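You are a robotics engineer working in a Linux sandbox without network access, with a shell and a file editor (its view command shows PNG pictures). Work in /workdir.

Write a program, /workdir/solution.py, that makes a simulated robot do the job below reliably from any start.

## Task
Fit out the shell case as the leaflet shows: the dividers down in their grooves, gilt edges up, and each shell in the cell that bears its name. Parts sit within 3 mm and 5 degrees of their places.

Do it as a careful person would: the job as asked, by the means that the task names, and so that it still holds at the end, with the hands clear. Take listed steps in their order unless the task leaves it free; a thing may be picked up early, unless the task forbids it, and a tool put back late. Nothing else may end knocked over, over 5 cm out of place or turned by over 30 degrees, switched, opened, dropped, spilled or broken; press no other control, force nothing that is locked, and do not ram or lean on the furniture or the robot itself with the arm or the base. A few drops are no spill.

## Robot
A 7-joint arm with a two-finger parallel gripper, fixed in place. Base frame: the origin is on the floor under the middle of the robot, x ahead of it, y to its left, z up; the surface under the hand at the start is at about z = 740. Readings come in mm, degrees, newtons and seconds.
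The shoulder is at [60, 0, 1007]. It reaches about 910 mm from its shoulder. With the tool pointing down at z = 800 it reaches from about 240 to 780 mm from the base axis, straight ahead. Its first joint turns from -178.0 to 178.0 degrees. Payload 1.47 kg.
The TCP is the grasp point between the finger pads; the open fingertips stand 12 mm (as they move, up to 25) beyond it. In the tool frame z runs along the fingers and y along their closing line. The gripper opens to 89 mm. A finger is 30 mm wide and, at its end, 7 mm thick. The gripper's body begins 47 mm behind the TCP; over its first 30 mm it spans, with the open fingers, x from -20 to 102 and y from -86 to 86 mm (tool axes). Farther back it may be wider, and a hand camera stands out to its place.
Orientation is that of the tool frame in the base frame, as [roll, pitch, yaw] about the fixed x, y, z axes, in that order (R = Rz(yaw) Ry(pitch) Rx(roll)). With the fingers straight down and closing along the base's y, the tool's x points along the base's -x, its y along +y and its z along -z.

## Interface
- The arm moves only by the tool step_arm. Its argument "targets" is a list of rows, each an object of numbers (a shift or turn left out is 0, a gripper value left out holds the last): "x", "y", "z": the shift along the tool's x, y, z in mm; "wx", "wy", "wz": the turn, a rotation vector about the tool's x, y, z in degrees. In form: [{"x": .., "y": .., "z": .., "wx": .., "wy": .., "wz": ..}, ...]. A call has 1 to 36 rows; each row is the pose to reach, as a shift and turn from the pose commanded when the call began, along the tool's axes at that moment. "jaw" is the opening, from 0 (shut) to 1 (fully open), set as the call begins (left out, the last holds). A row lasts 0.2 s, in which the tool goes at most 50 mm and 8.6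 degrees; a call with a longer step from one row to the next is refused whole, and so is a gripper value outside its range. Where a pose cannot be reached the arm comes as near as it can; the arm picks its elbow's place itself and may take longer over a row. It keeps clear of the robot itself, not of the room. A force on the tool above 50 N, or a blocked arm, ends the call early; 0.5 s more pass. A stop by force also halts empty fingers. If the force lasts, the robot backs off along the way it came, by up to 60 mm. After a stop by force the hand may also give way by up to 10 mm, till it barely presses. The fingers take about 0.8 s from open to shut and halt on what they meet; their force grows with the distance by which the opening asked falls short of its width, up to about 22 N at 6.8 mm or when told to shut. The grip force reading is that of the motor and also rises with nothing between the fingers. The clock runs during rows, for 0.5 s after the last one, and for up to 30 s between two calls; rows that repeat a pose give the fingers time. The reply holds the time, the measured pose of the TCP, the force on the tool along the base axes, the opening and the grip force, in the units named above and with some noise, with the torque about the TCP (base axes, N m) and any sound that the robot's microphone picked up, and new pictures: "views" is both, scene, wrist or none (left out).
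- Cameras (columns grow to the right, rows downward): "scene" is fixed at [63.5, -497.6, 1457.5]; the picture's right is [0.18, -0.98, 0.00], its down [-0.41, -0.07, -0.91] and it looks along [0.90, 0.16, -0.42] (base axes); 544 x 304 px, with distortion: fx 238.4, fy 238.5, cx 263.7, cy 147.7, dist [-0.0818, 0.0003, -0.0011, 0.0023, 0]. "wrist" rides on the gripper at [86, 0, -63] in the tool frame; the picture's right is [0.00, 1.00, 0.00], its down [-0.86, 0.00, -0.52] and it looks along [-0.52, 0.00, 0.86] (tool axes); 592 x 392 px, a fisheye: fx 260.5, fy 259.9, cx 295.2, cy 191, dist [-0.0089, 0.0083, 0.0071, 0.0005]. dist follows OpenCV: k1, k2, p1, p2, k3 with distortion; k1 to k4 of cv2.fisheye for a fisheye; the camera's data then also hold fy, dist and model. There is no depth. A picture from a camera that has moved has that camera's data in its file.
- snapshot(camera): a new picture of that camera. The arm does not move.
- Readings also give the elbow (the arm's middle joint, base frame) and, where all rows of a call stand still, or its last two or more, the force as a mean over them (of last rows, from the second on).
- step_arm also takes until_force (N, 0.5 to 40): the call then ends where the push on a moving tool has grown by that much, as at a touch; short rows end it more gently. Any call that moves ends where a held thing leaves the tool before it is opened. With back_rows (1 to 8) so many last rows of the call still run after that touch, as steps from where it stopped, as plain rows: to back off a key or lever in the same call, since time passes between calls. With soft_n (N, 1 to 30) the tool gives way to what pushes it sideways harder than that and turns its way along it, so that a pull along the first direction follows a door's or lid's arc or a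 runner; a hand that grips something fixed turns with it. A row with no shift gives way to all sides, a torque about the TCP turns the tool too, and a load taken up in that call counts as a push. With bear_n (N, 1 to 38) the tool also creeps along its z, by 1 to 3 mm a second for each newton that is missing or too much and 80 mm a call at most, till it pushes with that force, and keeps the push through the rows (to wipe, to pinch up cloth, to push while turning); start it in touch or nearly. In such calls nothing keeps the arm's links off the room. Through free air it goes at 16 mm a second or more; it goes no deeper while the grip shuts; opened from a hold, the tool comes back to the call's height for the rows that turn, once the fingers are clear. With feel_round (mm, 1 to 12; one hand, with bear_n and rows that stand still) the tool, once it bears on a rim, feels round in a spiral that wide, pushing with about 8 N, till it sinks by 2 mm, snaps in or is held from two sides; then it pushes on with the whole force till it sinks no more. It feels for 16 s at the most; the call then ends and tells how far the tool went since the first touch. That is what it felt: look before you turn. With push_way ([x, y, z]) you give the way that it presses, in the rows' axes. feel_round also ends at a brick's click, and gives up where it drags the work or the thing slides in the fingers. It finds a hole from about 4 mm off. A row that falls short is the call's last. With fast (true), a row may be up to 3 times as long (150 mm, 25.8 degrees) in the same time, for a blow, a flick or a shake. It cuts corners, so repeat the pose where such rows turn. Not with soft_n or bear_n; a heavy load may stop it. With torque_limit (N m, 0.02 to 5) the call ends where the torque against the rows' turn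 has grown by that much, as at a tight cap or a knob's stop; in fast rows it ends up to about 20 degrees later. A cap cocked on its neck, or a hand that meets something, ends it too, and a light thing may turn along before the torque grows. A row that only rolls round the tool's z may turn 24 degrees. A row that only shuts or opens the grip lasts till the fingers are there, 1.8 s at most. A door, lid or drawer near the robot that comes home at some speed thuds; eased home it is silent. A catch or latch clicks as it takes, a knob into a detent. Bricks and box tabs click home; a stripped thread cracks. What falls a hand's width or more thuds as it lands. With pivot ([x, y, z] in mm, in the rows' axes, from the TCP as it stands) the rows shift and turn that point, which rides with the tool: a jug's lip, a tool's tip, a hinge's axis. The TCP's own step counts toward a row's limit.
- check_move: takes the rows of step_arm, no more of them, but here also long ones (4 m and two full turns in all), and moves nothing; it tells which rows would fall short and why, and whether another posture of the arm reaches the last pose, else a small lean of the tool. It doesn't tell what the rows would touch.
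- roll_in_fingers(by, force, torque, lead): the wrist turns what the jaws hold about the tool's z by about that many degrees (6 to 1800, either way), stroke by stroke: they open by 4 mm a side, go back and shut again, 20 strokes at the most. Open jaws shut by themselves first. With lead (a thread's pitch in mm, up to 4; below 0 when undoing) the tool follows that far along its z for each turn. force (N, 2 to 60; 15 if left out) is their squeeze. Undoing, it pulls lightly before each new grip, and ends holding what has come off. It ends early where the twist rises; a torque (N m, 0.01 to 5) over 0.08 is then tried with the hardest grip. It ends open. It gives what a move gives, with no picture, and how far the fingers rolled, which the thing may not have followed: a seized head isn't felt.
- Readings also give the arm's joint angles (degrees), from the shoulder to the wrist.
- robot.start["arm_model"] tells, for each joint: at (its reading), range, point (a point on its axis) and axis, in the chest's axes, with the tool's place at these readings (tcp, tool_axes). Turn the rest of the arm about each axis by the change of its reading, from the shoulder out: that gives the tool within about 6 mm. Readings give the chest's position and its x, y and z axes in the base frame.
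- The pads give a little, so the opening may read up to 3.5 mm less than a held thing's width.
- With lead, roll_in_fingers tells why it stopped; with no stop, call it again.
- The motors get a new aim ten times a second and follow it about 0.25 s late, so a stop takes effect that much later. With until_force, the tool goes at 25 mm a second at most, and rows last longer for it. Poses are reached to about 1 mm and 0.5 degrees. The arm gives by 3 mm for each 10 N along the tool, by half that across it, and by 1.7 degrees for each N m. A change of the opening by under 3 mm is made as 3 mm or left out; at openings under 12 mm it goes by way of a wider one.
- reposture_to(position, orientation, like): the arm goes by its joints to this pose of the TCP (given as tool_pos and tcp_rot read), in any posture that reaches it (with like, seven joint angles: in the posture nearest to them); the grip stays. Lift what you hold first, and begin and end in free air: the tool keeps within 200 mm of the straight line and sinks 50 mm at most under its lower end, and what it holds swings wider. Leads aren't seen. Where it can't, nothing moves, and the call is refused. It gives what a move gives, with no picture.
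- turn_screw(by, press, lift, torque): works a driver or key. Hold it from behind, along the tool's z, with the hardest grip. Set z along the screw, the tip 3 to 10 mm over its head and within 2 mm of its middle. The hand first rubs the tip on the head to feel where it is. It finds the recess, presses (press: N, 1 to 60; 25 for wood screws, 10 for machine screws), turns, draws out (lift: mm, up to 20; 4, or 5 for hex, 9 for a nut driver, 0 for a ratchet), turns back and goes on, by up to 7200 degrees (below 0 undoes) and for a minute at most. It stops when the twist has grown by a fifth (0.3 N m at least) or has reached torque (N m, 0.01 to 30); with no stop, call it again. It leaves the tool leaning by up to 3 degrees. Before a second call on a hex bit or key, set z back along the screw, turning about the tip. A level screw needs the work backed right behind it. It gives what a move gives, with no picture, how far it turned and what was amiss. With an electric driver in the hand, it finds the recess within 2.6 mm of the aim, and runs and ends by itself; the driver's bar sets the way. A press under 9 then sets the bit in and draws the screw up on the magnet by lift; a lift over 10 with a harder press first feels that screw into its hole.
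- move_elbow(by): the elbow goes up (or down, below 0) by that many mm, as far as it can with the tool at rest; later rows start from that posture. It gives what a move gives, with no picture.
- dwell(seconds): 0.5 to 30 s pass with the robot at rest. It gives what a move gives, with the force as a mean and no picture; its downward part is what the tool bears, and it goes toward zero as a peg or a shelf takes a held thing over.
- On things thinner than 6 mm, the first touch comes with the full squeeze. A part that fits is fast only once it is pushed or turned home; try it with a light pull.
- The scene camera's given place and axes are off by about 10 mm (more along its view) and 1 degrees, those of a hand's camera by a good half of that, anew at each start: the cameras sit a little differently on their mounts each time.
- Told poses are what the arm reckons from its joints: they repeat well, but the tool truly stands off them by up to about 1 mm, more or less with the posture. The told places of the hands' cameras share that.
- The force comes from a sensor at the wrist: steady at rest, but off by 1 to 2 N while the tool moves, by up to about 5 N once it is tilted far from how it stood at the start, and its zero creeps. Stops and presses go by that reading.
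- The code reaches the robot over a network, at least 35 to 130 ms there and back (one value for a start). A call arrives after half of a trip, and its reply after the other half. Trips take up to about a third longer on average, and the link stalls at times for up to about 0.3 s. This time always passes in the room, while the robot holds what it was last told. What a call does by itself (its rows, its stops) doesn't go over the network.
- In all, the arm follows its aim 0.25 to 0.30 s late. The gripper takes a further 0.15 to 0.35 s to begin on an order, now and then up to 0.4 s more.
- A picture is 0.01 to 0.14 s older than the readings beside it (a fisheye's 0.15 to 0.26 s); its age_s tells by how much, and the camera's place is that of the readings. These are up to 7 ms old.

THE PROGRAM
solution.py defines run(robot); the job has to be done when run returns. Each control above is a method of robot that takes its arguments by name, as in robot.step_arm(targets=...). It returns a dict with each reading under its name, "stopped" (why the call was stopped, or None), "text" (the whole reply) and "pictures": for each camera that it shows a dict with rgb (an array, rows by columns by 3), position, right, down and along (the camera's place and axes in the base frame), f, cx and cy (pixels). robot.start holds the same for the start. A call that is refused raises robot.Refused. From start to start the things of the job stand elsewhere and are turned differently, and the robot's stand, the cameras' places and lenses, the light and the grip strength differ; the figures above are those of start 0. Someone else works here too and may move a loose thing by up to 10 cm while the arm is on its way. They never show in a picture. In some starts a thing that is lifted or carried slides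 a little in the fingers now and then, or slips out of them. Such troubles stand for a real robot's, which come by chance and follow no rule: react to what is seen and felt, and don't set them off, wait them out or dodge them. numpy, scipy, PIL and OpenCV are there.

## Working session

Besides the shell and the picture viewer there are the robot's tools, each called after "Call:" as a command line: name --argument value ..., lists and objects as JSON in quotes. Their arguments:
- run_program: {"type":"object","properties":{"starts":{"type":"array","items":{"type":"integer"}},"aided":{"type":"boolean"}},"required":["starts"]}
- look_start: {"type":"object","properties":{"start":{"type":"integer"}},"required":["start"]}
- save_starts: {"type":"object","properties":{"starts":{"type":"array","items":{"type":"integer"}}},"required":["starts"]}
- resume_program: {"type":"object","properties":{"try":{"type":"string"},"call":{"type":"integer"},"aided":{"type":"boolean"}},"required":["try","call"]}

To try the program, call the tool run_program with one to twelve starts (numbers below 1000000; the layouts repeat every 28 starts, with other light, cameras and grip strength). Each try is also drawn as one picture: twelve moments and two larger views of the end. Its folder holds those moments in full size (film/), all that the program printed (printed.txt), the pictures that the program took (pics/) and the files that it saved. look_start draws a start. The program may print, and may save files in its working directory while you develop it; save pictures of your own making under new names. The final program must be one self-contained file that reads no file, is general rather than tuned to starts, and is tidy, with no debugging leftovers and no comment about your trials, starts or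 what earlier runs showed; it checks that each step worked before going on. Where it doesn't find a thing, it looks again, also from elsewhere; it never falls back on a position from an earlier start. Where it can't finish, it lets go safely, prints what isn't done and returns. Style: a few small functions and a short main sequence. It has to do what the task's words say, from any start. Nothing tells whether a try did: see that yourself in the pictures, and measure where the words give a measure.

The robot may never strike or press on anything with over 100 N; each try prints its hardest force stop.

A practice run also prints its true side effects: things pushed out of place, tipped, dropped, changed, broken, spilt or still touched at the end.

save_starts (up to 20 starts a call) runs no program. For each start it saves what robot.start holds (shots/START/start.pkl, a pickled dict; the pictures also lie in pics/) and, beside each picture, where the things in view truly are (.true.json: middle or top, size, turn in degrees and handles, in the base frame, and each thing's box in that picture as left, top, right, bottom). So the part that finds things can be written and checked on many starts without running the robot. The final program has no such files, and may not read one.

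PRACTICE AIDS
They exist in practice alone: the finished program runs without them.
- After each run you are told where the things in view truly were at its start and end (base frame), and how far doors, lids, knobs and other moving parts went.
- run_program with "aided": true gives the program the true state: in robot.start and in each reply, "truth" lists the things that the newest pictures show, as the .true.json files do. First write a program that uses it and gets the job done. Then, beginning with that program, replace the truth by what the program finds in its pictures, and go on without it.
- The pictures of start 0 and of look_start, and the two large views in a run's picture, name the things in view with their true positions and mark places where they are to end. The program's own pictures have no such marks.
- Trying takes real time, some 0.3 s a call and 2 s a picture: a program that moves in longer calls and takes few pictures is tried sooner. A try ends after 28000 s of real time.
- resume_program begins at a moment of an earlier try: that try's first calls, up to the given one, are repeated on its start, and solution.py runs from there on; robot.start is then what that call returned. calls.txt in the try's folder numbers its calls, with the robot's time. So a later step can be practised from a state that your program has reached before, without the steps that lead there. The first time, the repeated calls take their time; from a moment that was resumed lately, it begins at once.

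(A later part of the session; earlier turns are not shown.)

```bash
cd /workdir && cat src/e_shellsee.py src/f_shellmove.py
```

```text
# ---------------------------------------------------------------- the shells

def arc(half_x, half_y, angles, x=0.0, y=0.0):
    return heading(np.array(angles)).T * [half_x, half_y] + [x, y]


def mirrored(*half):
    return np.r_[half, np.array(half[::-1]) * [1, -1]]


def fivefold(*points):
    return np.concatenate([np.array(points) @ [heading(a), heading(a + 90)] for a in range(0, 360, 72)])


class Shell:
    """A kind of shell, in the frame in which the leaflet shows it.

    Level is the height of its outline. Where the outline fits in several turns, the light marks
    (or dark ones, with a contrast of -1) tell them apart.
    """

    def __init__(self, name, cell, colour, height, level, outline, turns=1, marks=(), contrast=1):
        self.name, self.cell, self.height, self.level = name, CELL * cell, height, level
        self.turns, self.marks, self.contrast = turns, np.array(marks), contrast
        self.colour = np.float32(colour)
        ring = np.r_[outline, outline[:1]]
        along = np.r_[0, np.cumsum(np.linalg.norm(np.diff(ring, axis=0), axis=1))]
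        steps = np.linspace(0, along[-1], 80, endpoint=False)
        self.outline = np.c_[tuple(np.interp(steps, along, ring[:, i]) for i in (0, 1)) + (0 * steps,)]
        self.inward = unit(np.cross(UP[:3], np.gradient(self.outline, axis=0)))
        self.inward *= -np.sign(np.sum(self.inward * self.outline))
        length, width = np.ptp(self.outline[:, :2], axis=0)
        self.slender, self.wide = length > 1.3 * width, width > 48
        self.facet = -5.7 * (name == "whelk")
        self.holds = np.array((0, 180) if self.slender else (90, 270)) + self.facet
        self.waist = -13 if name == "turret" else -99
        self.rolls = name in ("whelk", "turret", "olive")
        self.paint = paint(tint(self.colour), (0.12 + 0.2 * (name == "starfish"), 0.13, 0.6))

    def upset(self):
        """The shell as it may show after a fall: its rim on top, in the colours of either side."""
        other = copy.copy(self)
        belly = paint(tint(np.float32(BELLIES.get(self.name, self.colour))), (0.1, 0.08, 0.5))
        other.paint = lambda rgb: np.maximum(self.paint(rgb), belly(rgb))
        other.level, other.turns = self.height, 1
        return other

    def pattern(self, like):
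        body = np.concatenate([self.outline * size for size in (0.3, 0.55, 0.7, 0.85)])
        return [(like, 1, body), (like, -0.7, self.outline - 4 * self.inward)]

    def against(self, ground):
        """A function that tells the shell (1) from this ground (0), in light or shadow."""
        way = unit(self.colour - (self.colour @ unit(ground)) * unit(ground))
        full = min(0.7 * unit(self.colour) @ way, 0.28)
        return lambda rgb: np.clip(rgb @ way / (np.linalg.norm(rgb, axis=-1) + 20) / full, 0, 1)


Sighting = collections.namedtuple("Sighting", "score share size pose")
BELLIES = {"cockle": (205, 203, 175), "cowrie": (135, 119, 106)}
ROUND = range(0, 360, 10)
SHELLS = [
    Shell("scallop", (-1, 1), (220, 148, 160), 15, 2, mirrored(
        (24.3, 14.7), (18, 15), (15.3, 13), (2, 27.3), (-6, 26.8), (-13.7, 23.3), (-20.2, 16.3),
        (-23.7, 8), (-24.5, 1))[:, ::-1]),
    Shell("whelk", (0, 1), (205, 142, 80), 27, 13, mirrored(
        (-29.3, 0.7), (-12, 6.7), (3.5, 14), (12.5, 15), (16, 11), (20, 10), (29.3, 0.5))),
    Shell("cockle", (1, 1), (165, 149, 111), 19, 3, arc(21.9, 23.9, ROUND), 360, np.concatenate(
        [arc(21.8 * f, 23.9 * f, np.arange(2.2, 360, 12), y=10.7 * (1 - f))
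         for f in np.arange(0.35, 0.83, 0.05)])),
    Shell("cowrie", (-1, 0), (88, 58, 44), 20, 8, mirrored(
        (-23.7, 3), (-21, 8.5), (-15.3, 12.7), (-7, 15.3), (2, 15), (13.3, 12), (19.3, 8), (23.8, 2)),
        2, [(-19.3, 5.3), (8.5, 9), (8.4, 0), (-15.2, 6.7), (13.8, 7.1), (-1.9, 6.5), (-7.9, -1.9)]),
    Shell("starfish", (0, 0), (155, 42, 32), 14, 2.5, fivefold((27.5, 0), (21.3, 4), (10.2, 7.4), (10.4, 19)),
          5, [(-13.9, 11.6), (14.1, 0.4), (4.5, -8.1), (-12.4, 5.8), (8.2, -1.9), (-0.7, 8.1), (8.8, -16.4)]),
    Shell("moon snail", (1, 0), (160, 176, 190), 21, 6, arc(19.9, 19.9, ROUND), 360, np.r_[
        arc(15.2, 15.2, range(85, 167, 4)), arc(10.1, 10.1, range(230, 358, 8), x=1.9)], -1),
    Shell("turret", (-1, -1), (210, 203, 128), 18, 9, mirrored(
        (-31.5, 1), (-30.3, 3.3), (-26.5, 5.3), (-23.5, 9.3), (-20.5, 10.3), (18, 3.5), (31.5, 0.7))),
    Shell("urchin", (0, -1), (135, 172, 128), 22, 8, arc(20.9, 20.9, ROUND), 360, np.r_[
        fivefold(*np.concatenate([arc(r, r, (3, 21)) for r in (11, 15)])),
        [(14.9, 11.1), (-0.7, -18.9), (18.4, -3.7), (1.6, 7.7), (-5.1, -17.2), (11.7, -6.9),
         (-14.4, -7.2), (7, 11.6)]]),
    Shell("olive", (1, -1), (122, 100, 165), 20, 10, mirrored(
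        (-25.8, 1), (-24.3, 3.7), (-16.7, 8), (-3.5, 10.5), (8, 11), (15.7, 9), (18.5, 5), (25.8, 0.5))),
]


def ground_colour(view, pose):
    around = view.colours(grid(pose, 36, 36, 3)).reshape(-1, 3)
    return np.average(around, axis=0, weights=CLOTH(around) + FELT(around) + 1e-9)


def settle(view, shell, solid, pose, telling):
    """Lay the outline on the edge of the solid patch; gives the share that fits, size and pose."""
    soft = cv2.GaussianBlur(solid(view.colours(grid(pose, 44, 44, 0.5))), (0, 0), 2.6)
    outline = shell.outline[telling(to_world(pose, shell.outline - 2 * shell.inward))]

    def misses(change):
        places = to_world(pose_of(*change[:2], 0, change[2]), outline * (1 + change[3] / 25))
        return np.r_[ndimage.map_coordinates(soft, (places[:, 1::-1].T + 44) * 2, order=1) - 0.6,
                     change / 50]

    best = optimize.least_squares(misses, np.zeros(4), loss="cauchy", f_scale=0.12)
    share = np.sum(np.abs(best.fun[:-4]) < 0.17) / max(len(outline), 50)
    return share, 1 + best.x[3] / 25, moved(pose, *best.x[:2], turn=best.x[2])


def turn_by_marks(view, shell, pose):
    """Of the turns that the outline allows, the one in which the shell's marks show best."""
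    dome = grid(np.zeros(6), 32, 32, 0.25)
    bulge = 1 - np.sum((dome[..., :2] / shell.outline[:, :2].max(axis=0)) ** 2, axis=-1)
    dome[..., 2] = (shell.height - shell.level) * np.sqrt(np.maximum(bulge, 0))
    shade = np.log(view.colours(to_world(pose, dome))[..., 1] + 12)
    detail = cv2.GaussianBlur(shade, (0, 0), 1.5) - cv2.GaussianBlur(shade, (0, 0), 8)
    turns = np.arange(0, 360, 360 / shell.turns)
    marks = np.stack([shell.marks @ [heading(turn), heading(turn + 90)] for turn in turns])
    scores = [shell.contrast * sample(detail, (marks + shift[:2] + 32) * 4).mean(axis=1)
              for shift in patch(0.3, 0.3, step=0.3)]
    return moved(pose, turn=turns[np.max(scores, axis=0).argmax()])


def measure_shell(view, shell, near, case):
    """How well the shell's colour and outline show near there, its apparent size and its pose.

    Both near and the pose are at the height of what the shell lies on.
    """
    def telling(points):
        return against_ground(view, case, points)

    score, pose = search(view, shell.pattern(shell.paint), near + shell.level * UP, (16, 16), 2,
                         range(0, 360, 15), telling=telling)
    solid = shell.against(ground_colour(view, pose))
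    rims = [(solid, side, shell.outline + 1.5 * side * shell.inward) for side in (1, -1)]
    pose = search(view, shell.pattern(solid) + rims, pose, (10, 10), 0.5, range(0, 360, 4),
                  telling=telling)[1]
    share, size, pose = settle(view, shell, solid, pose, telling)
    if shell.turns > 1:
        pose = turn_by_marks(view, shell, pose)
    return Sighting(score, share, size, pose - shell.level * UP)


def spot_shell(view, shell, case, shunned):
    """Where the shell's colour shows best, on the cloth or in the case, away from shunned places."""
    def best_in(area, half, inside, extra):
        def allowed(points):
            apart = [np.hypot(*np.moveaxis(points - pose[:3], -1, 0)[:2]) > 18 for pose in shunned]
            return np.all([in_case(case, points) == inside, *apart], axis=0)

        return search(view, shell.pattern(shell.paint) + extra, area - 20 * UP, half, 3,
                      range(0, 360 // shell.turns, 20), allowed,
                      lambda points: against_ground(view, case, points))

    outside, spot = best_in(*WHOLE_TABLE, False, [(CLOTH, 0.5, border(38, 38))])
    return best_of([(outside - 0.45, spot), best_in(case, INSIDE, True, [])])


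def speckles(view, shell, pose):
    """The fine pattern on the back of a shell that is round like a barrel."""
    back = grid(np.zeros(6), 20, 8, 0.4)
    bulge = np.sqrt(np.maximum(shell.level ** 2 - back[..., 1] ** 2, 0))
    back[..., 2] = shell.level + bulge * (1 - (back[..., 0] / 32) ** 2)
    shade = np.log(view.colours(to_world(pose, back))[..., 1] + 12)
    detail = cv2.GaussianBlur(shade, (0, 0), 1) - cv2.GaussianBlur(shade, (0, 0), 2.5)
    detail -= detail.mean(axis=1, keepdims=True)
    return np.tanh(detail / np.abs(detail).mean())


def silhouette(bench, view, shell, near):
    """The points that the shell covers as seen from above, however it lies; none if it is absent."""
    points = grid(near + 12 * UP, 70, 70, 1)
    colours, telling = view.colours(points), against_ground(view, bench.case, points)
    like = shell.paint(colours)
    solid = shell.against(ground_colour(view, near))(colours) > 0.6
    solid &= telling & (CLOTH(colours) + FELT(colours) < 0.3)
    solid &= (np.abs(to_local(bench.rack_middle, points)[..., :2]) > RACK).any(axis=-1)
    for other, pose in bench.shells.items():
        if other.name != shell.name:
            foreign = (distance(points.T, pose).T < 38) & (other.paint(colours) > like)
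            solid, like = solid & ~foreign, like * ~foreign
    heart = ndimage.gaussian_filter(like * telling, 4) * (distance(points.T, near).T < 22)
    if heart.max() < 0.3:
        return np.zeros((0, 3))
    away = ndimage.distance_transform_edt(heart < heart.max())
    core = (ndimage.distance_transform_edt(solid) > 4.5) & (away < 24) | (away < 3)
    likely = (solid & (PAPER(colours) < 0.1) | (like > 0.3)) & (away < 36)
    labels = np.select([core, likely, away < 48], [cv2.GC_FGD, cv2.GC_PR_FGD, cv2.GC_PR_BGD])
    shades = np.clip((tint(colours) - [0, 0, 4.2]) * [90, 90, 40] + 128, 0, 255)
    labels = cv2.grabCut(np.uint8(shades), np.uint8(labels), None, None, None, 2,
                         cv2.GC_INIT_WITH_MASK)[0]
    parts = ndimage.label(ndimage.binary_opening(labels % 2, np.ones((3, 3))))[0]
    return points[parts == parts[away == 0].max()]


# ---------------------------------------------------------------- moving the shells

LAY = -4.0
PLAY = 1.6


def shell_place(case, shell, lay=LAY):
    """Where the leaflet shows the shell: in the middle of its cell, a little below the name."""
    middle = (shell.outline.min(axis=0) + shell.outline.max(axis=0)) / 2
    return compose(case, pose_of(shell.cell[0] - middle[0], shell.cell[1] + lay, FLOOR - RIM))


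class Grip:
    """A hold on a shell: the tool's pose in the shell's frame, with the tips on the ground.

    A slender shell that is taken askew turns square to the fingers as they close.
    """

    def __init__(self, shell, turn, pitch):
        square = pose_of(0, 0, 0, 180 * round(turn / 180) + shell.facet if shell.slender else turn)
        spots = to_local(square, shell.outline[shell.outline[:, 0] > shell.waist])
        touches = [spots[side > side.max() - 0.2] for side in (-spots[:, 1], spots[:, 1])]
        forked = any(np.diff(np.sort(touch[:, 0])).max(initial=0) > 10 for touch in touches)
        right, left = (touch.mean(axis=0) for touch in touches)
        spread, (ahead, aside, _) = abs(left[0] - right[0]), (left + right) / 2
        behind = min(shell.level / np.tan(np.radians(2 * pitch + 0.01)), 15)
        slack = max(min(behind - 8 - spread / 2, abs(ahead)), 0)
        if shell.waist > -30:
            ahead, slack = (shell.waist + 15) * heading(square[3])[0], 0
        middle = moved(square, ahead - slack * np.sign(ahead), aside, turn=turn - square[3])
        spots = to_local(middle, shell.outline)
        self.middle, self.skew, self.width = middle, abs(turn - square[3]), left[1] - right[1]
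        self.span = 2 * np.abs(spots[np.abs(spots[:, 0]) < 22, 1]).max()
        self.square = spread < 1.5 and not forked
        self.sound = self.skew <= 54 and spread <= 2 * behind + 3 and not (forked and pitch)
        self.pose = compose(moved(middle, -behind) + pose_of(0, 0, 0, 0, pitch),
                            pose_of(15, 0, tip_length(self.width)))

    def on(self, pose):
        return unwound(compose(pose, self.pose))


def first_clear(start, end, gap, obstacles, margin=0.5):
    """The first pose on the way from start to end at which the hand is clear; or None."""
    poses = np.linspace(start, end, int(2 * np.linalg.norm((end - start)[:3])) + 2)
    return next((pose for pose in poses if clearance(pose, gap, obstacles) > margin), None)


def surroundings(bench, shell):
    """Everything that the hand has to keep off while it handles this shell."""
    others = [box(pose, *np.abs(other.outline[:, :2]).max(axis=0) + 1, pose[2] - TABLE + other.height)
              for other, pose in bench.shells.items() if other is not shell and (
                  not in_case(bench.case, pose[:3]) or distance(pose, bench.shells[shell]) > 35)]
    return walls(bench.case) + others + [box(bench.rack_middle, *RACK, 15)]


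def opening(bench, shell, pose, grip):
    """How wide the fingers can be as they come down for this grip; None if they cannot come."""
    tool, obstacles = grip.on(pose), surroundings(bench, shell)
    if all(bench.allows(tool + up * UP, grip.span + 10) for up in (0, 50)):
        for room in (10, 7, 4):
            if all(clearance(tool + up * UP, grip.span + room, obstacles) > room / 5 - 0.7
                   for up in (0, 15, 30)):
                return grip.span + room
    return None


def entry(bench, shell, grip):
    """The lowest tool pose in the shell's cell at which the fingers can let go; or None."""
    tool = grip.on(shell_place(bench.case, shell, -1 if shell.slender else -2.5))
    tool = first_clear(tool, tool + (30 if shell.wide else 0) * UP, grip.width + PLAY,
                       walls(bench.case), 0.3)
    if tool is not None and all(bench.allows(tool + up * UP, grip.width) for up in (0, 40)):
        return tool
    return None


def direct_grip(bench, shell, pose):
    """A grip that takes the shell from this pose straight to its place; or None."""
    for pitch in (0, 10, 20):
        grips = [Grip(shell, turn, pitch) for turn in shell.holds]
        grips = [grip for grip in grips if grip.sound and opening(bench, shell, pose, grip)
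                 and entry(bench, shell, grip) is not None]
        if grips:
            return min(grips, key=lambda grip: abs(wrap(grip.on(pose)[3] - azimuth(pose))))
    return None


def spare_grips(bench, shell, pose):
    """All grips that can take the shell from this pose, the surest first."""
    grips = [(pitch, Grip(shell, turn, pitch))
             for turn in range(0, 360, 18) for pitch in range(0, 51, 10)]
    grips.sort(key=lambda item: item[0] + 1.5 * item[1].skew + np.random.random())
    return (grip for _, grip in grips if grip.sound and opening(bench, shell, pose, grip))


def take_shell(bench, shell, pose, grip):
    """Feel for the ground on both sides of the shell, grip it and lift it over the case's rim."""
    arm, tool, gap = bench.arm, grip.on(pose), opening(bench, shell, pose, grip)
    shorter = (tip_length(grip.width) - tip_length(gap)) * np.cos(np.radians(tool[4]))
    arm.open_to(gap)
    bench.travel(tool + 35 * UP, RIM + 40)
    ground = arm.feel_down(tool - shorter * UP, 3)
    if ground > 2:
        raise Trouble(f"the fingers came down on something by the {shell.name}")
    arm.go(tool + (ground - (1 if tool[4] > 5 else 0.3)) * UP)
    close_on(bench, grip.width - 9, f"the {shell.name}")
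    bench.in_hand = shell
    dbg('  took', shell.name, 'turn', grip.pose[3], 'pitch', round(grip.pose[4]), 'w', round(grip.width, 1), 'open', round(gap, 1), 'gap', arm.gap, 'ground', round(ground, 1), arm.reply['force'])
    arm.go(tool + 48 * UP, 10)
    if not arm.holding:
        raise Trouble(f"the {shell.name} slipped out")


def come_free(arm, rest):
    """Withdraw from a cell, but not while a finger leans on a divider and would lift it."""
    for _ in range(3):
        push = (arm.force - rest) @ axes(arm.aim)[:, 1]
        if abs(push) < 0.8:
            break
        dbg('  unload', round(push, 1), arm.reply['grip_force'])
        arm.slide(moved(arm.aim, left=0.5 * np.sign(push)))
    withdraw(arm)


def lay_in_cell(bench, shell, grip):
    """Lay the held shell in its place, or let it go as low over it as the fingers fit."""
    arm = bench.arm
    DROP_SHELL(bench, shell, grip)
    for _ in range(2):
        bench.travel(grip.on(shell_place(bench.case, shell)) + 42 * UP, 0)
        if sees_case(bench, arm.look()):
            break
        find_case(bench)
    tool, place = entry(bench, shell, grip), grip.on(shell_place(bench.case, shell))
    if tool is None:
        raise Trouble(f"the cell of the {shell.name} is out of reach")
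    arm.go(np.r_[tool[:2], place[2] + 36, tool[3:]])
    rest, height = arm.force, arm.feel_down(tool, 0 if shell.wide else 3)
    dbg('  laid', 'drop', round(tool[2] - place[2], 1), 'met', round(height, 1), arm.reply['force'], arm.gap)
    if height > 5 or not arm.holding:
        raise Trouble(f"the {shell.name} does not go into its cell")
    tool[2] = place[2] = arm.pose[2]
    nearest = first_clear(place, tool, arm.gap + PLAY, walls(bench.case), 0.1)
    if nearest is not None and not shell.wide:
        arm.go(nearest)
    bench.leave(shell_place(bench.case, shell))
    arm.open_to(arm.gap + PLAY + shell.wide)
    come_free(arm, rest)


def free_spots(bench, shell, near):
    """A few bare places on the table, well within reach, the nearest first."""
    view = bench.look_down(pose_of(*(SHOULDER[:2] + 480 * heading(azimuth(near))), 0), 280)
    spots = [pose_of(*(SHOULDER[:2] + out * heading(way)), TABLE)
             for out in range(360, 601, 40) for way in range(-50, 61, 5)]
    taken = [pose for other, pose in bench.shells.items() if other is not shell]
    found = []
    for spot in sorted(spots, key=lambda spot: distance(spot, near)):
        around = grid(spot, 45, 45, 5)
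        if (all(distance(spot, pose) > 80 for pose in taken) and not in_case(bench.case, spot[:3], 70)
                and np.mean(CLOTH(view.colours(around)) * view.sees(around) > 0.3) > 0.97):
            found.append(spot)
    return found[:8]


def restage(bench, shell, pose, suits):
    """Lay the shell on a bare place, turned to suit the next step. False if there is no way."""
    grips = spare_grips(bench, shell, pose)
    first = next(grips, None)
    spots = free_spots(bench, shell, pose) if first else []
    for grip in itertools.chain([first], grips):
        for spot, turn in itertools.product(spots, sorted(range(-180, 180, 30), key=abs)):
            goal = moved(spot, turn=pose[3] + turn)
            square = moved(goal, turn=wrap(grip.pose[3] - shell.facet, 180) * shell.slender)
            if opening(bench, shell, goal, grip) and all(
                    suits(bench, shell, moved(square, turn=t)) for t in (-25, 0, 25)):
                take_shell(bench, shell, pose, grip)
                bench.travel(grip.on(goal) + 48 * UP, 0)
                set_down(bench, grip.on(goal), goal)
                return True
    return False


def set_down(bench, tool, place):
    """Lower the held shell till it touches the table, and let it go."""
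    arm = bench.arm
    arm.feel_down(tool, 3)
    bench.leave(place)
    arm.open_to(arm.gap + 8)
    withdraw(arm)


def pinches(bench, shell, pose, goal, pitch):
    """Ways to draw the shell to the goal by its flanks: worth, gap, width, first and last pose."""
    off, obstacles = relative(pose, goal), walls(bench.case)
    twist, shift = np.clip(wrap(off[3]), -30, 30), np.hypot(*off[:2])
    margin = 0.5 if shell.rolls else 1.3
    if shell.wide:
        goal, twist = moved(pose, *off[:2] * (1 + 1.2 / max(shift, 2))), twist + np.clip(twist / 2, -2, 2)
    for turn in shell.holds if shell.slender else range(0, 360, 18):
        grip = Grip(shell, turn, pitch)
        ends = [grip.on(pose), grip.on(np.r_[goal[:3], pose[3] + twist, 0, 0])]
        ends[1][3] = ends[0][3] + twist
        gap = next((gap for gap in np.arange(grip.width + 8, 5, -1)
                    if all(clearance(end, gap, obstacles) > margin for end in ends)), 0)
        if gap and all(bench.allows(end + up * UP, gap) for end in ends for up in (0, 40)):
            along = abs(heading(turn + 90) @ off[:2]) / max(shift, abs(twist), 1)
            yield min(gap / grip.width, 1.1) + 0.4 * along, gap, grip.width, *ends


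def draw_shell(bench, shell, pose, goal, choice):
    """Draw the shell to the goal in its cell: pinched, nudged, or pressed on where it is flat."""
    arm = bench.arm
    for pitch in (0, 10, 20):
        ways = sorted(pinches(bench, shell, pose, goal, pitch), key=lambda way: -way[0])[:4]
        if ways:
            break
    else:
        raise Trouble(f"the {shell.name} cannot be reached in its cell")
    _, gap, width, start, end = ways[choice % len(ways)]
    arm.open_to(gap)
    bench.travel(start + 32 * UP, RIM + 40)
    rest = arm.force
    arm.slide(start - 2 * UP, 1.5, until_force=2.5)
    height = arm.pose[2] - start[2]
    dbg('  draw', 'turn', round(wrap(start[3] - pose[3])), 'gap', round(gap, 1), round(width, 1), 'h', round(height, 1), arm.force - rest, arm.gap, 0 + (height < 8 and not shell.wide))
    if shell.wide or height > 0.75 * shell.height:
        arm.follow(np.linspace(start, end, 7)[[0, 0, 0, 1, 2, 3, 4, 5, 6]] + height * UP, bear_n=3)
    elif height < 8 or shell.rolls:
        down = (height - 0.5 if height > 2 else 0.5) * UP
        arm.open_to(min(gap, width - 2) - 4, start + down)
        arm.follow(np.linspace(start, end, 9)[1:] + down)
        arm.open_to(min(arm.gap + PLAY, gap))
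    else:
        end = np.r_[end[:3] + 0.4 * unit(end[:3] - start[:3] + 1e-6), start[3:]]
        arm.follow(np.linspace(start, end, 6)[[0, 1, 2, 3, 4, 5, 5]] + (height + 1) * UP)
    come_free(arm, rest)
```

```bash
cd /workdir && cat src/g_fallen.py src/h_place.py src/x_main.py src/x_dropshell.py src/dev.py
```

```text
# ---------------------------------------------------------------- shells that have slipped out

def cover_grips(bench, shell, cover, top):
    """Ways to grip what covers these points up to this height: cost, gap, least gap, tool pose.

    The deeper the upright fingers get and the more room they have, the less it costs.
    """
    middle, obstacles = cover.mean(axis=0), surroundings(bench, shell)
    floor = FLOOR if in_case(bench.case, middle) else TABLE
    levels = ((floor + 1, 0), (TABLE + 16.5, 3), (RIM - 6.5, 6), (RIM + 2.5, 10))
    for turn, ahead in itertools.product(range(-90, 90, 10), (0, -7, 7)):
        frame = moved(pose_of(*middle[:2], 0, aligned(bench.case, azimuth(middle))[3] + turn), ahead)
        spots = to_local(frame, cover)
        spots = spots[np.abs(spots[:, 0]) < 15.5]
        right, left = (spots[side > side.max() - 1.5] for side in (-spots[:, 1], spots[:, 1]))
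        width = left[:, 1].max() - right[:, 1].min()
        askew = max(left[:, 0].min() - right[:, 0].max(), right[:, 0].min() - left[:, 0].max(), 0)
        fair = 30 * askew / max(width, 1) + 0.1 * width + 0.3 * abs(ahead)
        for level, high in (item for item in levels if item[0] < top - 3):
            for room, aside, tight in ((12, 0, 0), (7, 0, 1), (7, 2, 2), (7, -2, 2), (3, 0, 3),
                                       (3, 2, 5), (3, -2, 5), (0, 0, 6), (-3, 0, 9)):
                tool = moved(frame, 0, left[:, 1].max() - width / 2 + aside, level + tip_length(width))
                gaps = list(itertools.takewhile(lambda gap: clearance(tool, gap, obstacles) > 0.5,
                                                np.arange(min(width + room, FULL_GAP), 0, -6)))
                if gaps and gaps[-1] < max(width - 14, 6):
                    tool = reachable_turn(bench, tool, gaps[0])
                    if tool is not None:
                        yield fair + high + tight, gaps[0], gaps[-1], tool
                    break


def reachable_turn(bench, tool, gap):
    """The tool pose, or its twin with the fingers swapped, if the arm can come down on it."""
    twins = sorted(map(unwound, (tool, compose(tool, pose_of(0, 0, 0, 180)))),
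                   key=lambda twin: abs(twin[3] - azimuth(twin)))
    return next((twin for twin in twins
                 if bench.allows(twin, gap) and bench.allows(twin + 50 * UP, gap)), None)


def lift_out(bench, shell, gap, least, tool):
    """Grip the shell from this tool pose, and lay it on a bare place of the table."""
    arm = bench.arm
    goals = (reachable_turn(bench, pose_of(*spot[:2], TABLE + tip_length(gap), tool[3]), gap)
             for spot in free_spots(bench, shell, tool))
    goal = next((goal for goal in goals if goal is not None), None)
    if goal is None:
        raise Trouble(f"there is no bare place for the {shell.name}")
    arm.open_to(gap)
    bench.travel(np.r_[tool[:2], RIM + 30 + tip_length(gap), tool[3:]], CRUISE)
    for last in (False, True):
        if arm.slide(tool, 1.5, until_force=4):
            arm.slide(arm.aim + 0.7 * UP)
        bench.taken_at = arm.aim
        arm.open_to(least)
        dbg('  snatch', shell.name, 'tips', round(tool[2] - tip_length(gap) - FLOOR), 'short', round(arm.pose[2] - tool[2], 1), 'gap', round(gap), 'least', round(least), 'got', arm.gap, arm.holding, arm.force)
        if last or not arm.holding or arm.pose[2] < tool[2] + 6:
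            break
        arm.open_to(min(arm.gap + 6, gap))
    if not arm.holding:
        arm.open_to(min(arm.gap + 4, gap))
        withdraw(arm)
        return
    bench.in_hand, hanging = shell, arm.pose[2] - FLOOR
    arm.go(arm.aim + 12 * UP, 3, until_force=5)
    arm.go(arm.aim + 33 * UP, 8)
    bench.travel(np.r_[goal[:2], TABLE + hanging + 15, goal[3:]], arm.aim[2])
    set_down(bench, goal, pose_of(*goal[:2], TABLE))


def rake(bench, shell, cover):
    """Push the shell toward the middle of its cell, with the back of a finger that starts at a wall."""
    arm, spots = bench.arm, to_local(bench.case, cover)[:, :2]
    middle, half = cell_middle(bench.case, cover.mean(axis=0)), CELL / 2 - 3
    off = (spots.min(axis=0) + spots.max(axis=0)) / 2 - middle
    depth = RIM - FLOOR - min(shell.height - 12, 8)
    lean = np.degrees(np.arcsin((depth + 3) / FULL_GAP))
    for axis in np.argsort(-np.abs(off)):
        out = np.eye(2)[axis] * np.sign(off[axis])
        spot = np.where(out, out * (half - 1.2), np.clip(off, 17 - half, half - 17)) + middle
        finger = compose(bench.case, pose_of(*spot, -depth, bearing(out) - 90, 0, lean))
        start = compose(finger, pose_of(0, FULL_GAP / 2, tip_length(FULL_GAP)))
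        start = reachable_turn(bench, start, FULL_GAP)
        if start is None or abs(off[axis]) < 1.5:
            continue
        bench.travel(start + 32 * UP, CRUISE)
        arm.slide(start, 1.5, until_force=6)
        height = arm.pose[2] - start[2]
        room = half[axis] - abs(off[axis]) - np.ptp(spots[:, axis]) / 2
        way = min(abs(off[axis]), 20) + (0.5 if height > 1 else max(room - 8, 0))
        dbg('  rake', shell.name, axis, off, 'room', round(room, 1), 'h', round(height, 1), 'way', round(way, 1))
        path = np.linspace(arm.aim, arm.aim - pose_of(*way * heading(finger[3] + 90), 0), 12)
        arm.follow(path, **{"bear_n": 4} if height > 1 else {"until_force": 3})
        withdraw(arm)
        off[axis] = 0


def finger_at(finger, gap):
    """The tool pose that has the end of its right pad at this pose."""
    return compose(finger, pose_of(0, gap / 2, tip_length(gap)))


def pries(bench, shell, cover):
    """Ways to set a finger down beside the shell, the other one beyond the opposite wall.

    Each is the room beside the shell, the gap, the tool pose, and the foot of that wall.
    """
    middle, obstacles = cell_middle(bench.case, cover.mean(axis=0)), surroundings(bench, shell)
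    for turn in range(0, 360, 90):
        frame = compose(bench.case, pose_of(*middle, FLOOR - RIM, turn))
        spots, half = to_local(frame, cover), np.roll(CELL, turn // 90) / 2 - 3
        edge = spots[spots[:, 1] < spots[:, 1].min() + 4].mean(axis=0)[0]
        along, room = np.clip(edge, 16.5 - half[0], half[0] - 16.5), spots[:, 1].min() + half[1]
        for lean, gap in itertools.product((0, 6, 12, 19), range(50, 90, 3)):
            back = 15 + 29 * np.tan(np.radians(lean))
            finger = moved(frame, along, max(back, room - 4) - half[1]) + pose_of(0, 0, 0, 0, 0, lean)
            tools = [finger_at(moved(finger, 0, y), gap) for y in (0, 2 * half[1] - np.ptp(spots[:, 1]) - max(back, room - 4))]
            if (np.ptp(spots[:, 1]) + back < 2 * half[1] and to_local(frame, tools[0][:3])[1] + gap / 2 > half[1] + 6
                    and all(clearance(tool, gap, obstacles) > 0.5 for tool in tools)):
                tool = reachable_turn(bench, tools[0], gap)
                if tool is not None:
                    yield room - back, gap, tool, moved(frame, along, half[1])
                    break


def pry_up(bench, shell, gap, tool, wall):
    """Push the shell against the wall and raise its near edge, till both fingers get at its faces."""
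    arm, way = bench.arm, pose_of(*heading(wall[3] + 90), 0)
    arm.open_to(gap)
    bench.travel(tool + 32 * UP, CRUISE)
    rest = arm.force
    for _ in range(4):
        arm.slide(np.r_[arm.aim[:2], tool[2] - 2, tool[3:]], 1.5, until_force=4)
        dbg('  down', round(arm.pose[2] - tool[2], 1), arm.force - rest)
        if arm.pose[2] < tool[2] + 1.5:
            break
        start = arm.aim
        arm.follow(np.linspace(start, start + 6 * way, 7), bear_n=3)
        arm.slide(start + 2 * UP)
    arm.slide(arm.aim + 0.5 * UP)
    arm.slide(arm.aim + 25 * way, 1, until_force=2.5)
    dbg('  push', to_local(wall, arm.pose[:3]) - [0, gap / 2, 0], arm.force - rest, arm.gap); PEEK(arm, shell, 'pushed')
    top = np.r_[arm.aim[:2], RIM + 2 + tip_length(shell.height), tool[3], 0, 0]
    for part in (0.5, 1):
        arm.follow(np.linspace(arm.aim, arm.aim + part * (np.r_[arm.aim[:2], top[2:]] - arm.aim), 19)[1:], bear_n=3, push_way=(way[:3] @ tool_axes(arm.aim)).tolist())
        dbg('  lift', to_local(wall, arm.pose[:3]) - [0, gap / 2, 0], arm.force - rest, arm.gap, arm.reply['stopped']); PEEK(arm, shell, 'lifted')
    goal = arm.aim - (to_local(wall, arm.aim[:3])[1] + shell.height / 2) * way
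    for pose, width in zip(np.linspace(arm.aim, goal, 5)[1:], np.linspace(gap, shell.height, 5)[1:]):
        arm.open_to(width, pose)
        PEEK(arm, shell, 'closing')
    arm.open_to(0)
    dbg('  pried', arm.gap, arm.holding, arm.force - rest)


def fish_out(bench, shell, lie, cover, tries):
    """Take one step toward getting the shell away from the case: grip it, or rake it free."""
    top = FLOOR + shell.height if lie != "askew" or tries % 4 else np.inf
    ways = sorted(cover_grips(bench, shell, cover, top), key=lambda way: way[0])
    if in_case(bench.case, cover.mean(axis=0)) and (tries % 2 or not ways):
        rake(bench, shell, cover)
    elif ways:
        lift_out(bench, shell, *ways[tries // 4 % len(ways)][1:])
    else:
        raise Trouble(f"there is no way to take hold of the {shell.name}")


def hinged(axis, pitch, gap, back=0.0):
    """The tool pose that leans by the pitch and has its pads, near their tips, on the axis."""
    return compose(axis + pose_of(0, 0, 0, 0, pitch), pose_of(-back, 0, tip_length(gap) - 7))


def fits(bench, shell, tools, gap):
    """Whether the hand can take these poses on the table, and rise from them."""
    obstacles = surroundings(bench, shell)
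    return all(bench.allows(tool, gap) and bench.allows(tool + 60 * UP, gap)
               and clearance(tool, gap, obstacles) > 0.5 for tool in tools)


def rim_grip(bench, shell, pose):
    """For a shell on its back: the grip by its rim that leans back, and the tool pose; or None.

    The shell is to stand on the edge behind the fingers, which had best be a broad one.
    """
    def broad(grip):
        spots = to_local(grip.middle, shell.outline)
        return np.ptp(spots[spots[:, 0] < spots[:, 0].min() + 1, 1])

    grips = [Grip(shell, turn, 0) for turn in range(0, 360, 18)]
    grips = [grip for grip in grips if not grip.skew and grip.square]
    for grip in grips:
        axis = unwound(compose(pose + (shell.height - 2) * UP, grip.middle))
        tool = hinged(axis, -33, grip.width)
        if broad(grip) > 0.7 * max(map(broad, grips)) and fits(bench, shell, [tool], grip.span + 14):
            return grip, tool
    return None


def wall_stand(bench, shell, grip):
    """Where the held shell can stand on edge, its back to the case's wall: the axis of the grip."""
    height = TABLE - to_local(grip.middle, shell.outline)[:, 0].min()
    stands = []
    for turn, along in itertools.product(range(0, 360, 90), (0, 35, -35, 65, -65)):
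        facing = np.r_[bench.case[:2], height, bench.case[3] + turn, 0, 0]
        stands.append(unwound(moved(facing, -OUTSIDE[turn % 180 // 90] - shell.height + 2, along)))
    for axis in sorted(stands, key=lambda axis: distance(axis, bench.shells[shell])):
        tools = [hinged(axis, pitch, grip.width, 8) for pitch in (-15, 20, 55)]
        tools += [hinged(moved(axis, -50), pitch, grip.width) for pitch in (-15, 55)]
        if fits(bench, shell, tools, grip.width + 8) and all(
                distance(moved(axis, -back), pose) > 55 for back in (0, 50)
                for other, pose in bench.shells.items()
                if other is not shell and not in_case(bench.case, pose[:3])):
            return axis
    raise Trouble(f"there is no room to turn the {shell.name} over")


def turn_over(bench, shell, grip, tool):
    """Turn the shell over in two quarter turns; between them it stands on edge against the case."""
    arm = bench.arm
    find_case(bench)
    axis, back = wall_stand(bench, shell, grip), max(24 - shell.height, 0)
    arm.open_to(grip.span + 14)
    bench.travel(tool + 40 * UP, CRUISE)
    if arm.feel_down(tool, 0) > 2:
        raise Trouble(f"the fingers came down on something by the {shell.name}")
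    close_on(bench, grip.width - 9, f"the {shell.name}")
    bench.in_hand, width = shell, arm.gap
    stand = hinged(axis, 55, width)
    bench.travel(moved(stand, -8, up=15), CRUISE)
    arm.feel_down(moved(stand, -8), 4, 2.5)
    dbg('  stand', arm.pose - moved(stand, -8), arm.gap)
    stand[2] = arm.pose[2] + 1
    arm.go(moved(stand, -8))
    arm.slide(moved(stand, 2), 1, until_force=2)
    dbg('  wall', relative(stand * [1, 1, 1, 1, 0, 0], arm.pose)[:3], arm.force)
    axis = axis + np.r_[(arm.pose - hinged(axis, 55, width))[:3], 0, 0, 0] - 0.7 * UP
    bench.leave(np.r_[axis[:2], TABLE, axis[3:]])
    arm.open_to(width + 3, hinged(axis, 55, width))
    PEEK(arm, shell, 'opened')
    arm.follow([hinged(axis, pitch, width, back * (55 - pitch) / 70) for pitch in np.linspace(55, -15, 11)[1:]])
    PEEK(arm, shell, 'swung')
    close_on(bench, grip.width - 9, f"the {shell.name}")
    bench.in_hand = shell
    axis = moved(axis, -50)
    arm.go(moved(arm.aim, -8, up=8))
    arm.go(hinged(axis + 15 * UP, 55, width, back))
    PEEK(arm, shell, 'turned')
    set_down(bench, hinged(axis - 8 * UP, 55, width, back), np.r_[moved(axis, -8)[:2], TABLE, axis[3:]])


def roll_over(bench, shell, cover):
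    """Roll a shell that lies on its side by a sixth of a turn, always the same way. False if stuck."""
    arm, middle = bench.arm, cover.mean(axis=0)
    axis = aligned(pose_of(*middle, bearing(np.linalg.svd(cover - middle, False)[2][0])), bench.roll_axis)
    spots = to_local(axis, cover)
    flanks = spots[np.abs(spots[:, 0]) < 15, 1]
    width, bench.roll_axis = np.ptp(flanks), axis[3]
    axis = moved(np.r_[axis[:2], TABLE + width / 2, axis[3:]], left=flanks.min() + width / 2)
    for turn in sorted((0, 180), key=lambda turn: abs(wrap(axis[3] + turn - azimuth(axis)))):
        start, end = (unwound(compose(axis + pose_of(0, 0, 0, 0, 0, roll), pose_of(0, 0, 0, turn)))
                      for roll in (-22, 35))
        beyond = (width / 2 - (width / 2 + 10) * np.sin(np.radians(22))) / np.cos(np.radians(22))
        start, end = (compose(pose, (tip_length(width) - beyond) * UP) for pose in (start, end))
        if fits(bench, shell, [start + 2 * UP, end + 6 * UP], width + 6):
            arm.open_to(width + 6)
            bench.travel(compose(start, 35 * UP), CRUISE)
            arm.go(compose(start, 3 * UP), 8)
            ground = arm.feel_down(compose(start, 3 * UP) - 3 * UP, 3, 2)
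            arm.go(start + ground * UP + 0.3 * UP)
            close_on(bench, 0, f"the {shell.name}")
            bench.in_hand = shell
            dbg('  roll', shell.name, 'w', round(width, 1), 'got', arm.gap, 'ground', round(ground, 1))
            arm.go(arm.aim + 8 * UP, 4)
            arm.go(end + 9 * UP)
            arm.feel_down(end, 3, 2)
            bench.leave(pose_of(*axis[:2], TABLE))
            arm.open_to(arm.gap + 6, arm.aim + 2.5 * UP)
            arm.go(compose(arm.aim, 25 * UP), 8)
< truncated lines 279-285 >
...lie the right way up."""
    if lie == "back" and rim_grip(bench, shell, pose):
        turn_over(bench, shell, *rim_grip(bench, shell, pose))
    elif lie == "back":
        return restage(bench, shell, pose, rim_grip)
    elif not roll_over(bench, shell, cover):
        return restage(bench, shell, pose, lambda *_: True)
    return True


# ---------------------------------------------------------------- each shell to its place

def survey(bench):
    """Look over the table from all stations, and note where each of the shells shows best."""
    views = [bench.look_from(pose) for pose in STATIONS]

    def spot(shell):
        return best_of(spot_shell(view, shell, bench.case, list(bench.shells.values())) for view in views)

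    for shell in sorted(SHELLS, key=lambda shell: -spot(shell)[0]):
        bench.shells[shell] = spot(shell)[1]


def hiding_places(bench, shell):
    """Where to look for the shell: its last place, then the likeliest nearby, then all over."""
    tried = [pose for other, pose in bench.shells.items() if other is not shell]
    form = shell.upset() if shell in bench.fallen else shell
    yield bench.shells[shell]
    views = [bench.look_down(bench.shells[shell], 260), find_case(bench)]
    for count in range(5):
        if count == 2:
            views += [bench.look_from(pose) for pose in STATIONS]
        score, spot = best_of(spot_shell(view, form, bench.case, tried) for view in views)
        dbg('  spot', shell.name, round(score, 2), spot[:2])
        if score > 0.12 or count >= 2:
            tried.append(spot)
            yield spot
        if count == 3:
            tried = []


def lies_upright(bench, view, shell, seen):
    least = 0.85 if shell.rolls else 0.72 if shell in bench.fallen else 0.6
    if seen.score < 0.15 or seen.share < least or not 0.92 < seen.size < 1.055:
        return False
    if shell.name != "olive":
        return True
    back = speckles(view, shell, seen.pose)
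    first = bench.backs.setdefault(shell, back)
    return cv2.matchTemplate(back, first[3:-3, 5:-5], cv2.TM_CCOEFF_NORMED).max() > 0.5


def view_shell(bench, shell):
    """Look straight down on the shell's place; gives how it lies, its pose, and what it covers."""
    view = bench.look_down(bench.shells[shell], 170)
    if in_case(bench.case, bench.shells[shell][:3]) and not sees_case(bench, view):
        find_case(bench)
        view = bench.look_down(bench.shells[shell], 170)
    near = bench.shells[shell]
    near = pose_of(*near[:2], FLOOR if in_case(bench.case, near[:3]) else TABLE)
    seen = measure_shell(view, shell, near, bench.case)
    dbg(' see', shell.name, np.round(seen[:3], 2).tolist(), seen.pose[:4])
    if lies_upright(bench, view, shell, seen):
        return "upright", seen.pose, to_world(seen.pose, shell.outline)
    if shell not in bench.fallen and not in_case(bench.case, near[:3]):
        return None, seen.pose if seen.score > 0.08 else near, None
    if not shell.rolls:
        seen = measure_shell(view, shell.upset(), near, bench.case)
        dbg(' back', shell.name, np.round(seen[:3], 2).tolist(), seen.pose[:4])
        if seen.score > 0.15 and seen.share > 0.7 and 0.95 < seen.size < 1.06:
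            return "back", seen.pose, to_world(seen.pose, shell.outline)
    cover = silhouette(bench, view, shell.upset(), near)
    dbg(' cover', shell.name, len(cover), len(cover) and cover.mean(axis=0))
    if not 250 < len(cover) < 3200:
        return None, near, None
    return "askew", np.r_[cover.mean(axis=0)[:2], seen.pose[2:]], cover


def locate_shell(bench, shell):
    """Find and measure the shell; gives how it lies, its pose, and the points that it covers."""
    bench.arm.open_to(FULL_GAP)
    last = bench.shells[shell]
    for place in hiding_places(bench, shell):
        for _ in range(3):
            bench.shells[shell] = place
            lie, place, cover = view_shell(bench, shell)
            if distance(place, bench.shells[shell]) < 10:
                break
        bench.shells[shell] = place if lie else last
        if lie:
            bench.fallen |= {shell} if lie != "upright" else set()
            return lie, place, cover
    bench.fallen.add(shell)
    raise Trouble(f"the {shell.name} is not to be seen")


def place_shell(bench, shell):
    """Move the shell until it is seen in its place. True if it was there already."""
    draws = tries = 0
    for moves in range(MOVES):
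        lie, pose, cover = locate_shell(bench, shell)
        place, upright = shell_place(bench.case, shell), lie == "upright"
        shift, twist = distance(pose, place), abs(wrap(pose[3] - place[3]))
        t = truth(bench.arm, shell.name); dbg('LIE', shell.name, lie, t and (t['tilt'], t['centre']))
        if upright and in_case(bench.case, pose[:3]): dbg('OFF', shell.name, relative(place, pose)[:2], round(wrap(pose[3] - place[3]), 1))
        if upright and shift < 2.1 + 0.08 * draws and twist < 3 + 0.2 * draws:
            return moves == 0
        if upright and shift < 25 and (shell.wide or twist < 40):
            lay = {"whelk": -2.3, "cowrie": 0 if twist > 3.5 else LAY}.get(shell.name, LAY)
            draw_shell(bench, shell, pose, shell_place(bench.case, shell, lay), draws // 3)
            draws = min(draws + 1, 6)
        elif upright and (grip := direct_grip(bench, shell, pose)):
            take_shell(bench, shell, pose, grip)
            lay_in_cell(bench, shell, grip)
        elif in_case(bench.case, pose[:3]) or not (
                restage(bench, shell, pose, direct_grip) if upright
                else right_shell(bench, shell, lie, pose, cover)):
            fish_out(bench, shell, lie, cover, tries)
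            tries += 1
    raise Trouble(f"the {shell.name} does not stay in its place")


# ---------------------------------------------------------------- the job

def attempt(bench, step, *arguments, tries=3):
    """Run a step, anew after any trouble. Gives its result; raises the last trouble."""
    for left in reversed(range(tries)):
        try:
            return step(bench, *arguments)
        except Exception as trouble:
            dbg('TROUBLE', trouble if isinstance(trouble, Trouble) else 'CRASH ' + traceback.format_exc())
            let_go(bench)
            if not left:
                raise Trouble(trouble) from None


def lay_out_shells(bench):
    """Go through the shells until a whole round finds them all in place. Gives what is amiss."""
    survey(bench)
    source = np.mean(list(bench.shells.values()), axis=0)
    order = sorted(SHELLS, key=lambda shell: -distance(shell_place(bench.case, shell), source))
    for _ in range(6):
        dbg('ROUND')
        settled, amiss = True, []
        for shell in order:
            try:
                settled &= attempt(bench, place_shell, shell, tries=2)
            except Trouble as trouble:
                amiss.append(f"the {shell.name} is not in its place ({trouble})")
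        if settled and not amiss:
            return []
        for kind, groove in GROOVES[2:] * (not settled):
            attempt(bench, pressed_home, kind, groove)
    return amiss or ["the shells that were moved last are not checked again"]


def run(robot):
    bench = Bench(robot)
    try:
        attempt(bench, get_bearings)
        for index in range(len(GROOVES)):
            attempt(bench, fit_divider, index, tries=6)
        bench.divided = True
        amiss = lay_out_shells(bench)
    except Trouble as trouble:
        amiss = [f"the case is not fitted out ({trouble})"]
    bench.arm.slide(np.r_[bench.arm.aim[:2], max(bench.arm.aim[2], CRUISE), bench.arm.aim[3:]])
    print("Not done: " + "; ".join(amiss) if amiss else "The case is fitted out.")


def attempt(bench, step, *arguments, tries=3):
    for left in reversed(range(tries)):
        try:
            return step(bench, *arguments)
        except Exception as trouble:
            dbg('TROUBLE', trouble if isinstance(trouble, Trouble) else 'CRASH ' + traceback.format_exc())
            let_go(bench)
            if not left or 'does not stay' in str(trouble):
                raise Trouble(trouble) from None

MOVES = 14
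DROPPED = set()
def DROP_SHELL(bench, shell, grip):
    if shell in DROPPED: return
    DROPPED.add(shell); arm = bench.arm
    rng = np.random.default_rng(int(abs(bench.case[0] * 100)) + len(DROPPED))
    goal = grip.on(shell_place(bench.case, shell)) + 42 * UP
    start = arm.aim.copy(); way = goal - start; n = np.linalg.norm(way[:3])
    parts = [t for t in np.linspace(0, 1, 100) if in_case(bench.case, (start + t * way)[:3], 10)]
    part = rng.uniform(parts[0], 1.05)
    step = min(30 / n, 7 / (np.abs(way[3:]).sum() + 1))
    first = min(max(part - 2 * step, 0), 1)
    bench.travel(start + first * way, 0)
    arm.follow([start + min(first + k * step, 1) * way for k in (1, 2, 3, 4)], jaw=min(1, (arm.gap + 10) / FULL_GAP))
    arm.open_to(FULL_GAP); here = arm.aim.copy()
    bench.leave(pose_of(*here[:2], TABLE)); bench.look_down(here, 220); t = truth(arm, shell.name)
    if t:
        p = np.array(t['centre'], float); loc = to_local(bench.case, p)
        dbg('DROP', shell.name, 'in' if in_case(bench.case, p) else 'out', 'cell', cell_middle(bench.case, p) / CELL, 'off', loc[:2] - cell_middle(bench.case, p), 'z', round(p[2] - FLOOR), 'yaw', round(wrap(t['yaw'] - bench.case[3])), 'tilt', t['tilt'])
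    else: dbg('DROP', shell.name, 'unseen')
    raise Trouble('dropped')

def run(robot):
    bench = Bench(robot); arm = bench.arm
    attempt(bench, get_bearings)
    for index in range(4): attempt(bench, fit_divider, index, tries=6)
    bench.divided = True; survey(bench); dbg('SURVEYED')
    source = np.mean(list(bench.shells.values()), axis=0)
    for shell in sorted(SHELLS, key=lambda shell: -distance(shell_place(bench.case, shell), source)):
        try:
            attempt(bench, place_shell, shell, tries=4); ok = 'ok'
        except Trouble as e: ok = 'FAILED ' + str(e)
        t = truth(arm, shell.name); c = truth(arm, 'shell case')
        dbg('RESULT', shell.name, ok, t and (t['tilt'], relative(shell_place(bench.case, shell), pose_of(*t['centre'], t['yaw']))[:2], round(wrap(t['yaw'] - bench.case[3]))))

# ---- development hooks
import pickle, traceback
LOG = []
np.set_printoptions(precision=1, suppress=True, linewidth=200)
DBG = open('dbg.txt', 'w')
SPY = []
def dbg(*a): print(SPY[0].n, *a, file=DBG, flush=True)
def truth(arm, name):
    return next((q for q in arm.reply.get('truth') or [] if name in q['name']), None)
PEEKING = False
def PEEK(arm, shell, what):
    if PEEKING:
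        arm.follow([arm.aim] * 2, views='wrist'); t = truth(arm, shell.name); dbg('  peek', what, t and (t['centre'], t['tilt']), arm.gap)
DROP = globals().get('DROP', lambda *a: None)
DROP_SHELL = globals().get('DROP_SHELL', lambda *a: None)
MOVES = globals().get('MOVES', 30)
def TRUE_DIV(bench, kind, body):
    T = [q for _, r in LOG[-7:] for q in r.get('truth') or [] if kind + ' divider' in q['name']]
    if T:
        t = min(T, key=lambda q: np.linalg.norm(body[:3] - q['centre']) + abs(wrap(body[3] - q['yaw'], 180)))
        dbg('   true', t['centre'], t['yaw'], t['tilt'], t['foot_top_z'], 'err', to_local(pose_of(*t['centre'], t['yaw']), body[:3]), round(wrap(body[3] - t['yaw'], 180), 1))
KNOWN={'stopped','text','t','tool_pos','tcp_rot','force','ft_torque','finger_gap','grip_force','joint angles','elbow','chest position','chest axes','pictures','truth','mean force',"joints allow a turn about the tool's z of",'arm_model'}
class Spy:
    def __init__(s, robot):
        s._r = robot; s.start = robot.start; s.Refused = robot.Refused; s.n = 0; s.out = open('calls_log.txt', 'w')
        LOG.append(('start', robot.start)); SPY[:] = [s]
    def __getattr__(s, name):
        f = getattr(s._r, name)
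        def g(**kw):
            import sys
            fr = sys._getframe(1).f_locals
            r = f(**kw); s.n += 1
            st = [x.name for x in traceback.extract_stack()[:-1] if x.name not in ('follow', 'g', 'go', 'slide', '<genexpr>')]
            st = st[len(st) - st[::-1].index('run'):] if 'run' in st else st
            if 'tool_pos' in r:
                print(s.n, r['t'], '>'.join(st[-3:]), np.round(measured_pose(r), 1).tolist(), 'e', (np.round(measured_pose(r) - fr['poses'][-1], 1)[:4].tolist() if 'poses' in fr else ''), 'F', r['force'], r['ft_torque'], 'g', r['finger_gap'], r['grip_force'], 'j', [round(j) for j in r['joint angles']], {k: v for k, v in kw.items() if k not in ('targets', 'views')}, (r['stopped'] or '')[:60], [(k[:40], str(v)[:90]) for k, v in r.items() if k not in KNOWN and not k.startswith('stopped')] or '', file=s.out, flush=True)
            if 'held thing left' in (r.get('stopped') or ''): dbg('LOST', r['t'], '>'.join(st[-3:]), measured_pose(r), 'gap', r['finger_gap'])
            for q in r.get('truth') or []:
                key = (q['name'], q['tilt'] // 6)
                if q['tilt'] > 5 and ('shell' in q['name'] or 'divider' in q['name'] or 'star' in q['name']) and 'leaflet' not in q['name'] and key not in TILTS: TILTS.add(key); dbg('TILT', q['name'], q['centre'], q['yaw'], q['tilt'])
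            if BENCH: STATES[s.n] = state_of(BENCH[0])
            if r.get('pictures'): LOG.append(((s.n, st), dict(r, mount=fr['self'].mount.copy())))
            return r
        return g
BENCH, STATES, TILTS, BACKS = [], {}, set(), {}
_told = told_mount
def told_mount(reply): return np.zeros(6) if 'STATE' in globals() else _told(reply)
_init = Bench.__init__
def _bench_init(self, robot):
    _init(self, robot); BENCH[:] = [self]
    if 'STATE' in globals():
        for k, v in STATE.items():
            if k == 'shells': self.shells = {q: np.array(v[q.name]) for q in SHELLS if q.name in v}
            elif k == 'backs': self.backs = {q: np.float32(v[q.name]) for q in SHELLS if q.name in v}
            elif k == 'fallen': self.fallen = {q for q in SHELLS if q.name in v}
            elif k == 'in_hand': self.in_hand = next((q for q in SHELLS if q.name == v), None)
            elif k == 'standing': self.standing = [(np.array(p), np.array(h)) for p, h in v]
            elif k == 'mount': setattr(self.arm, k, np.array(v))
            else: setattr(self, k, np.array(v) if isinstance(v, list) else v)
        self.arm.aim = self.arm.pose
Bench.__init__ = _bench_init
def state_of(b):
    L = lambda v: np.round(v, 3).tolist() if isinstance(v, (np.ndarray, np.floating)) else v
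    d = {k: L(v) for k, v in vars(b).items() if k not in ('arm', 'shells', 'fallen', 'in_hand', 'backs', 'standing')}
    return dict(d, standing=[(L(p), L(h)) for p, h in b.standing], backs={q.name: BACKS.setdefault(id(v), np.round(v, 2).tolist()) for q, v in b.backs.items()}, fallen=[q.name for q in b.fallen], in_hand=b.in_hand and b.in_hand.name, mount=L(b.arm.mount), shells={q.name: L(v) for q, v in b.shells.items()})
_run = run
def run(robot):
    try:
        _run(Spy(robot))
    finally:
        pickle.dump(LOG, open('log.pkl', 'wb')); pickle.dump(STATES, open('states.pkl', 'wb'))
```

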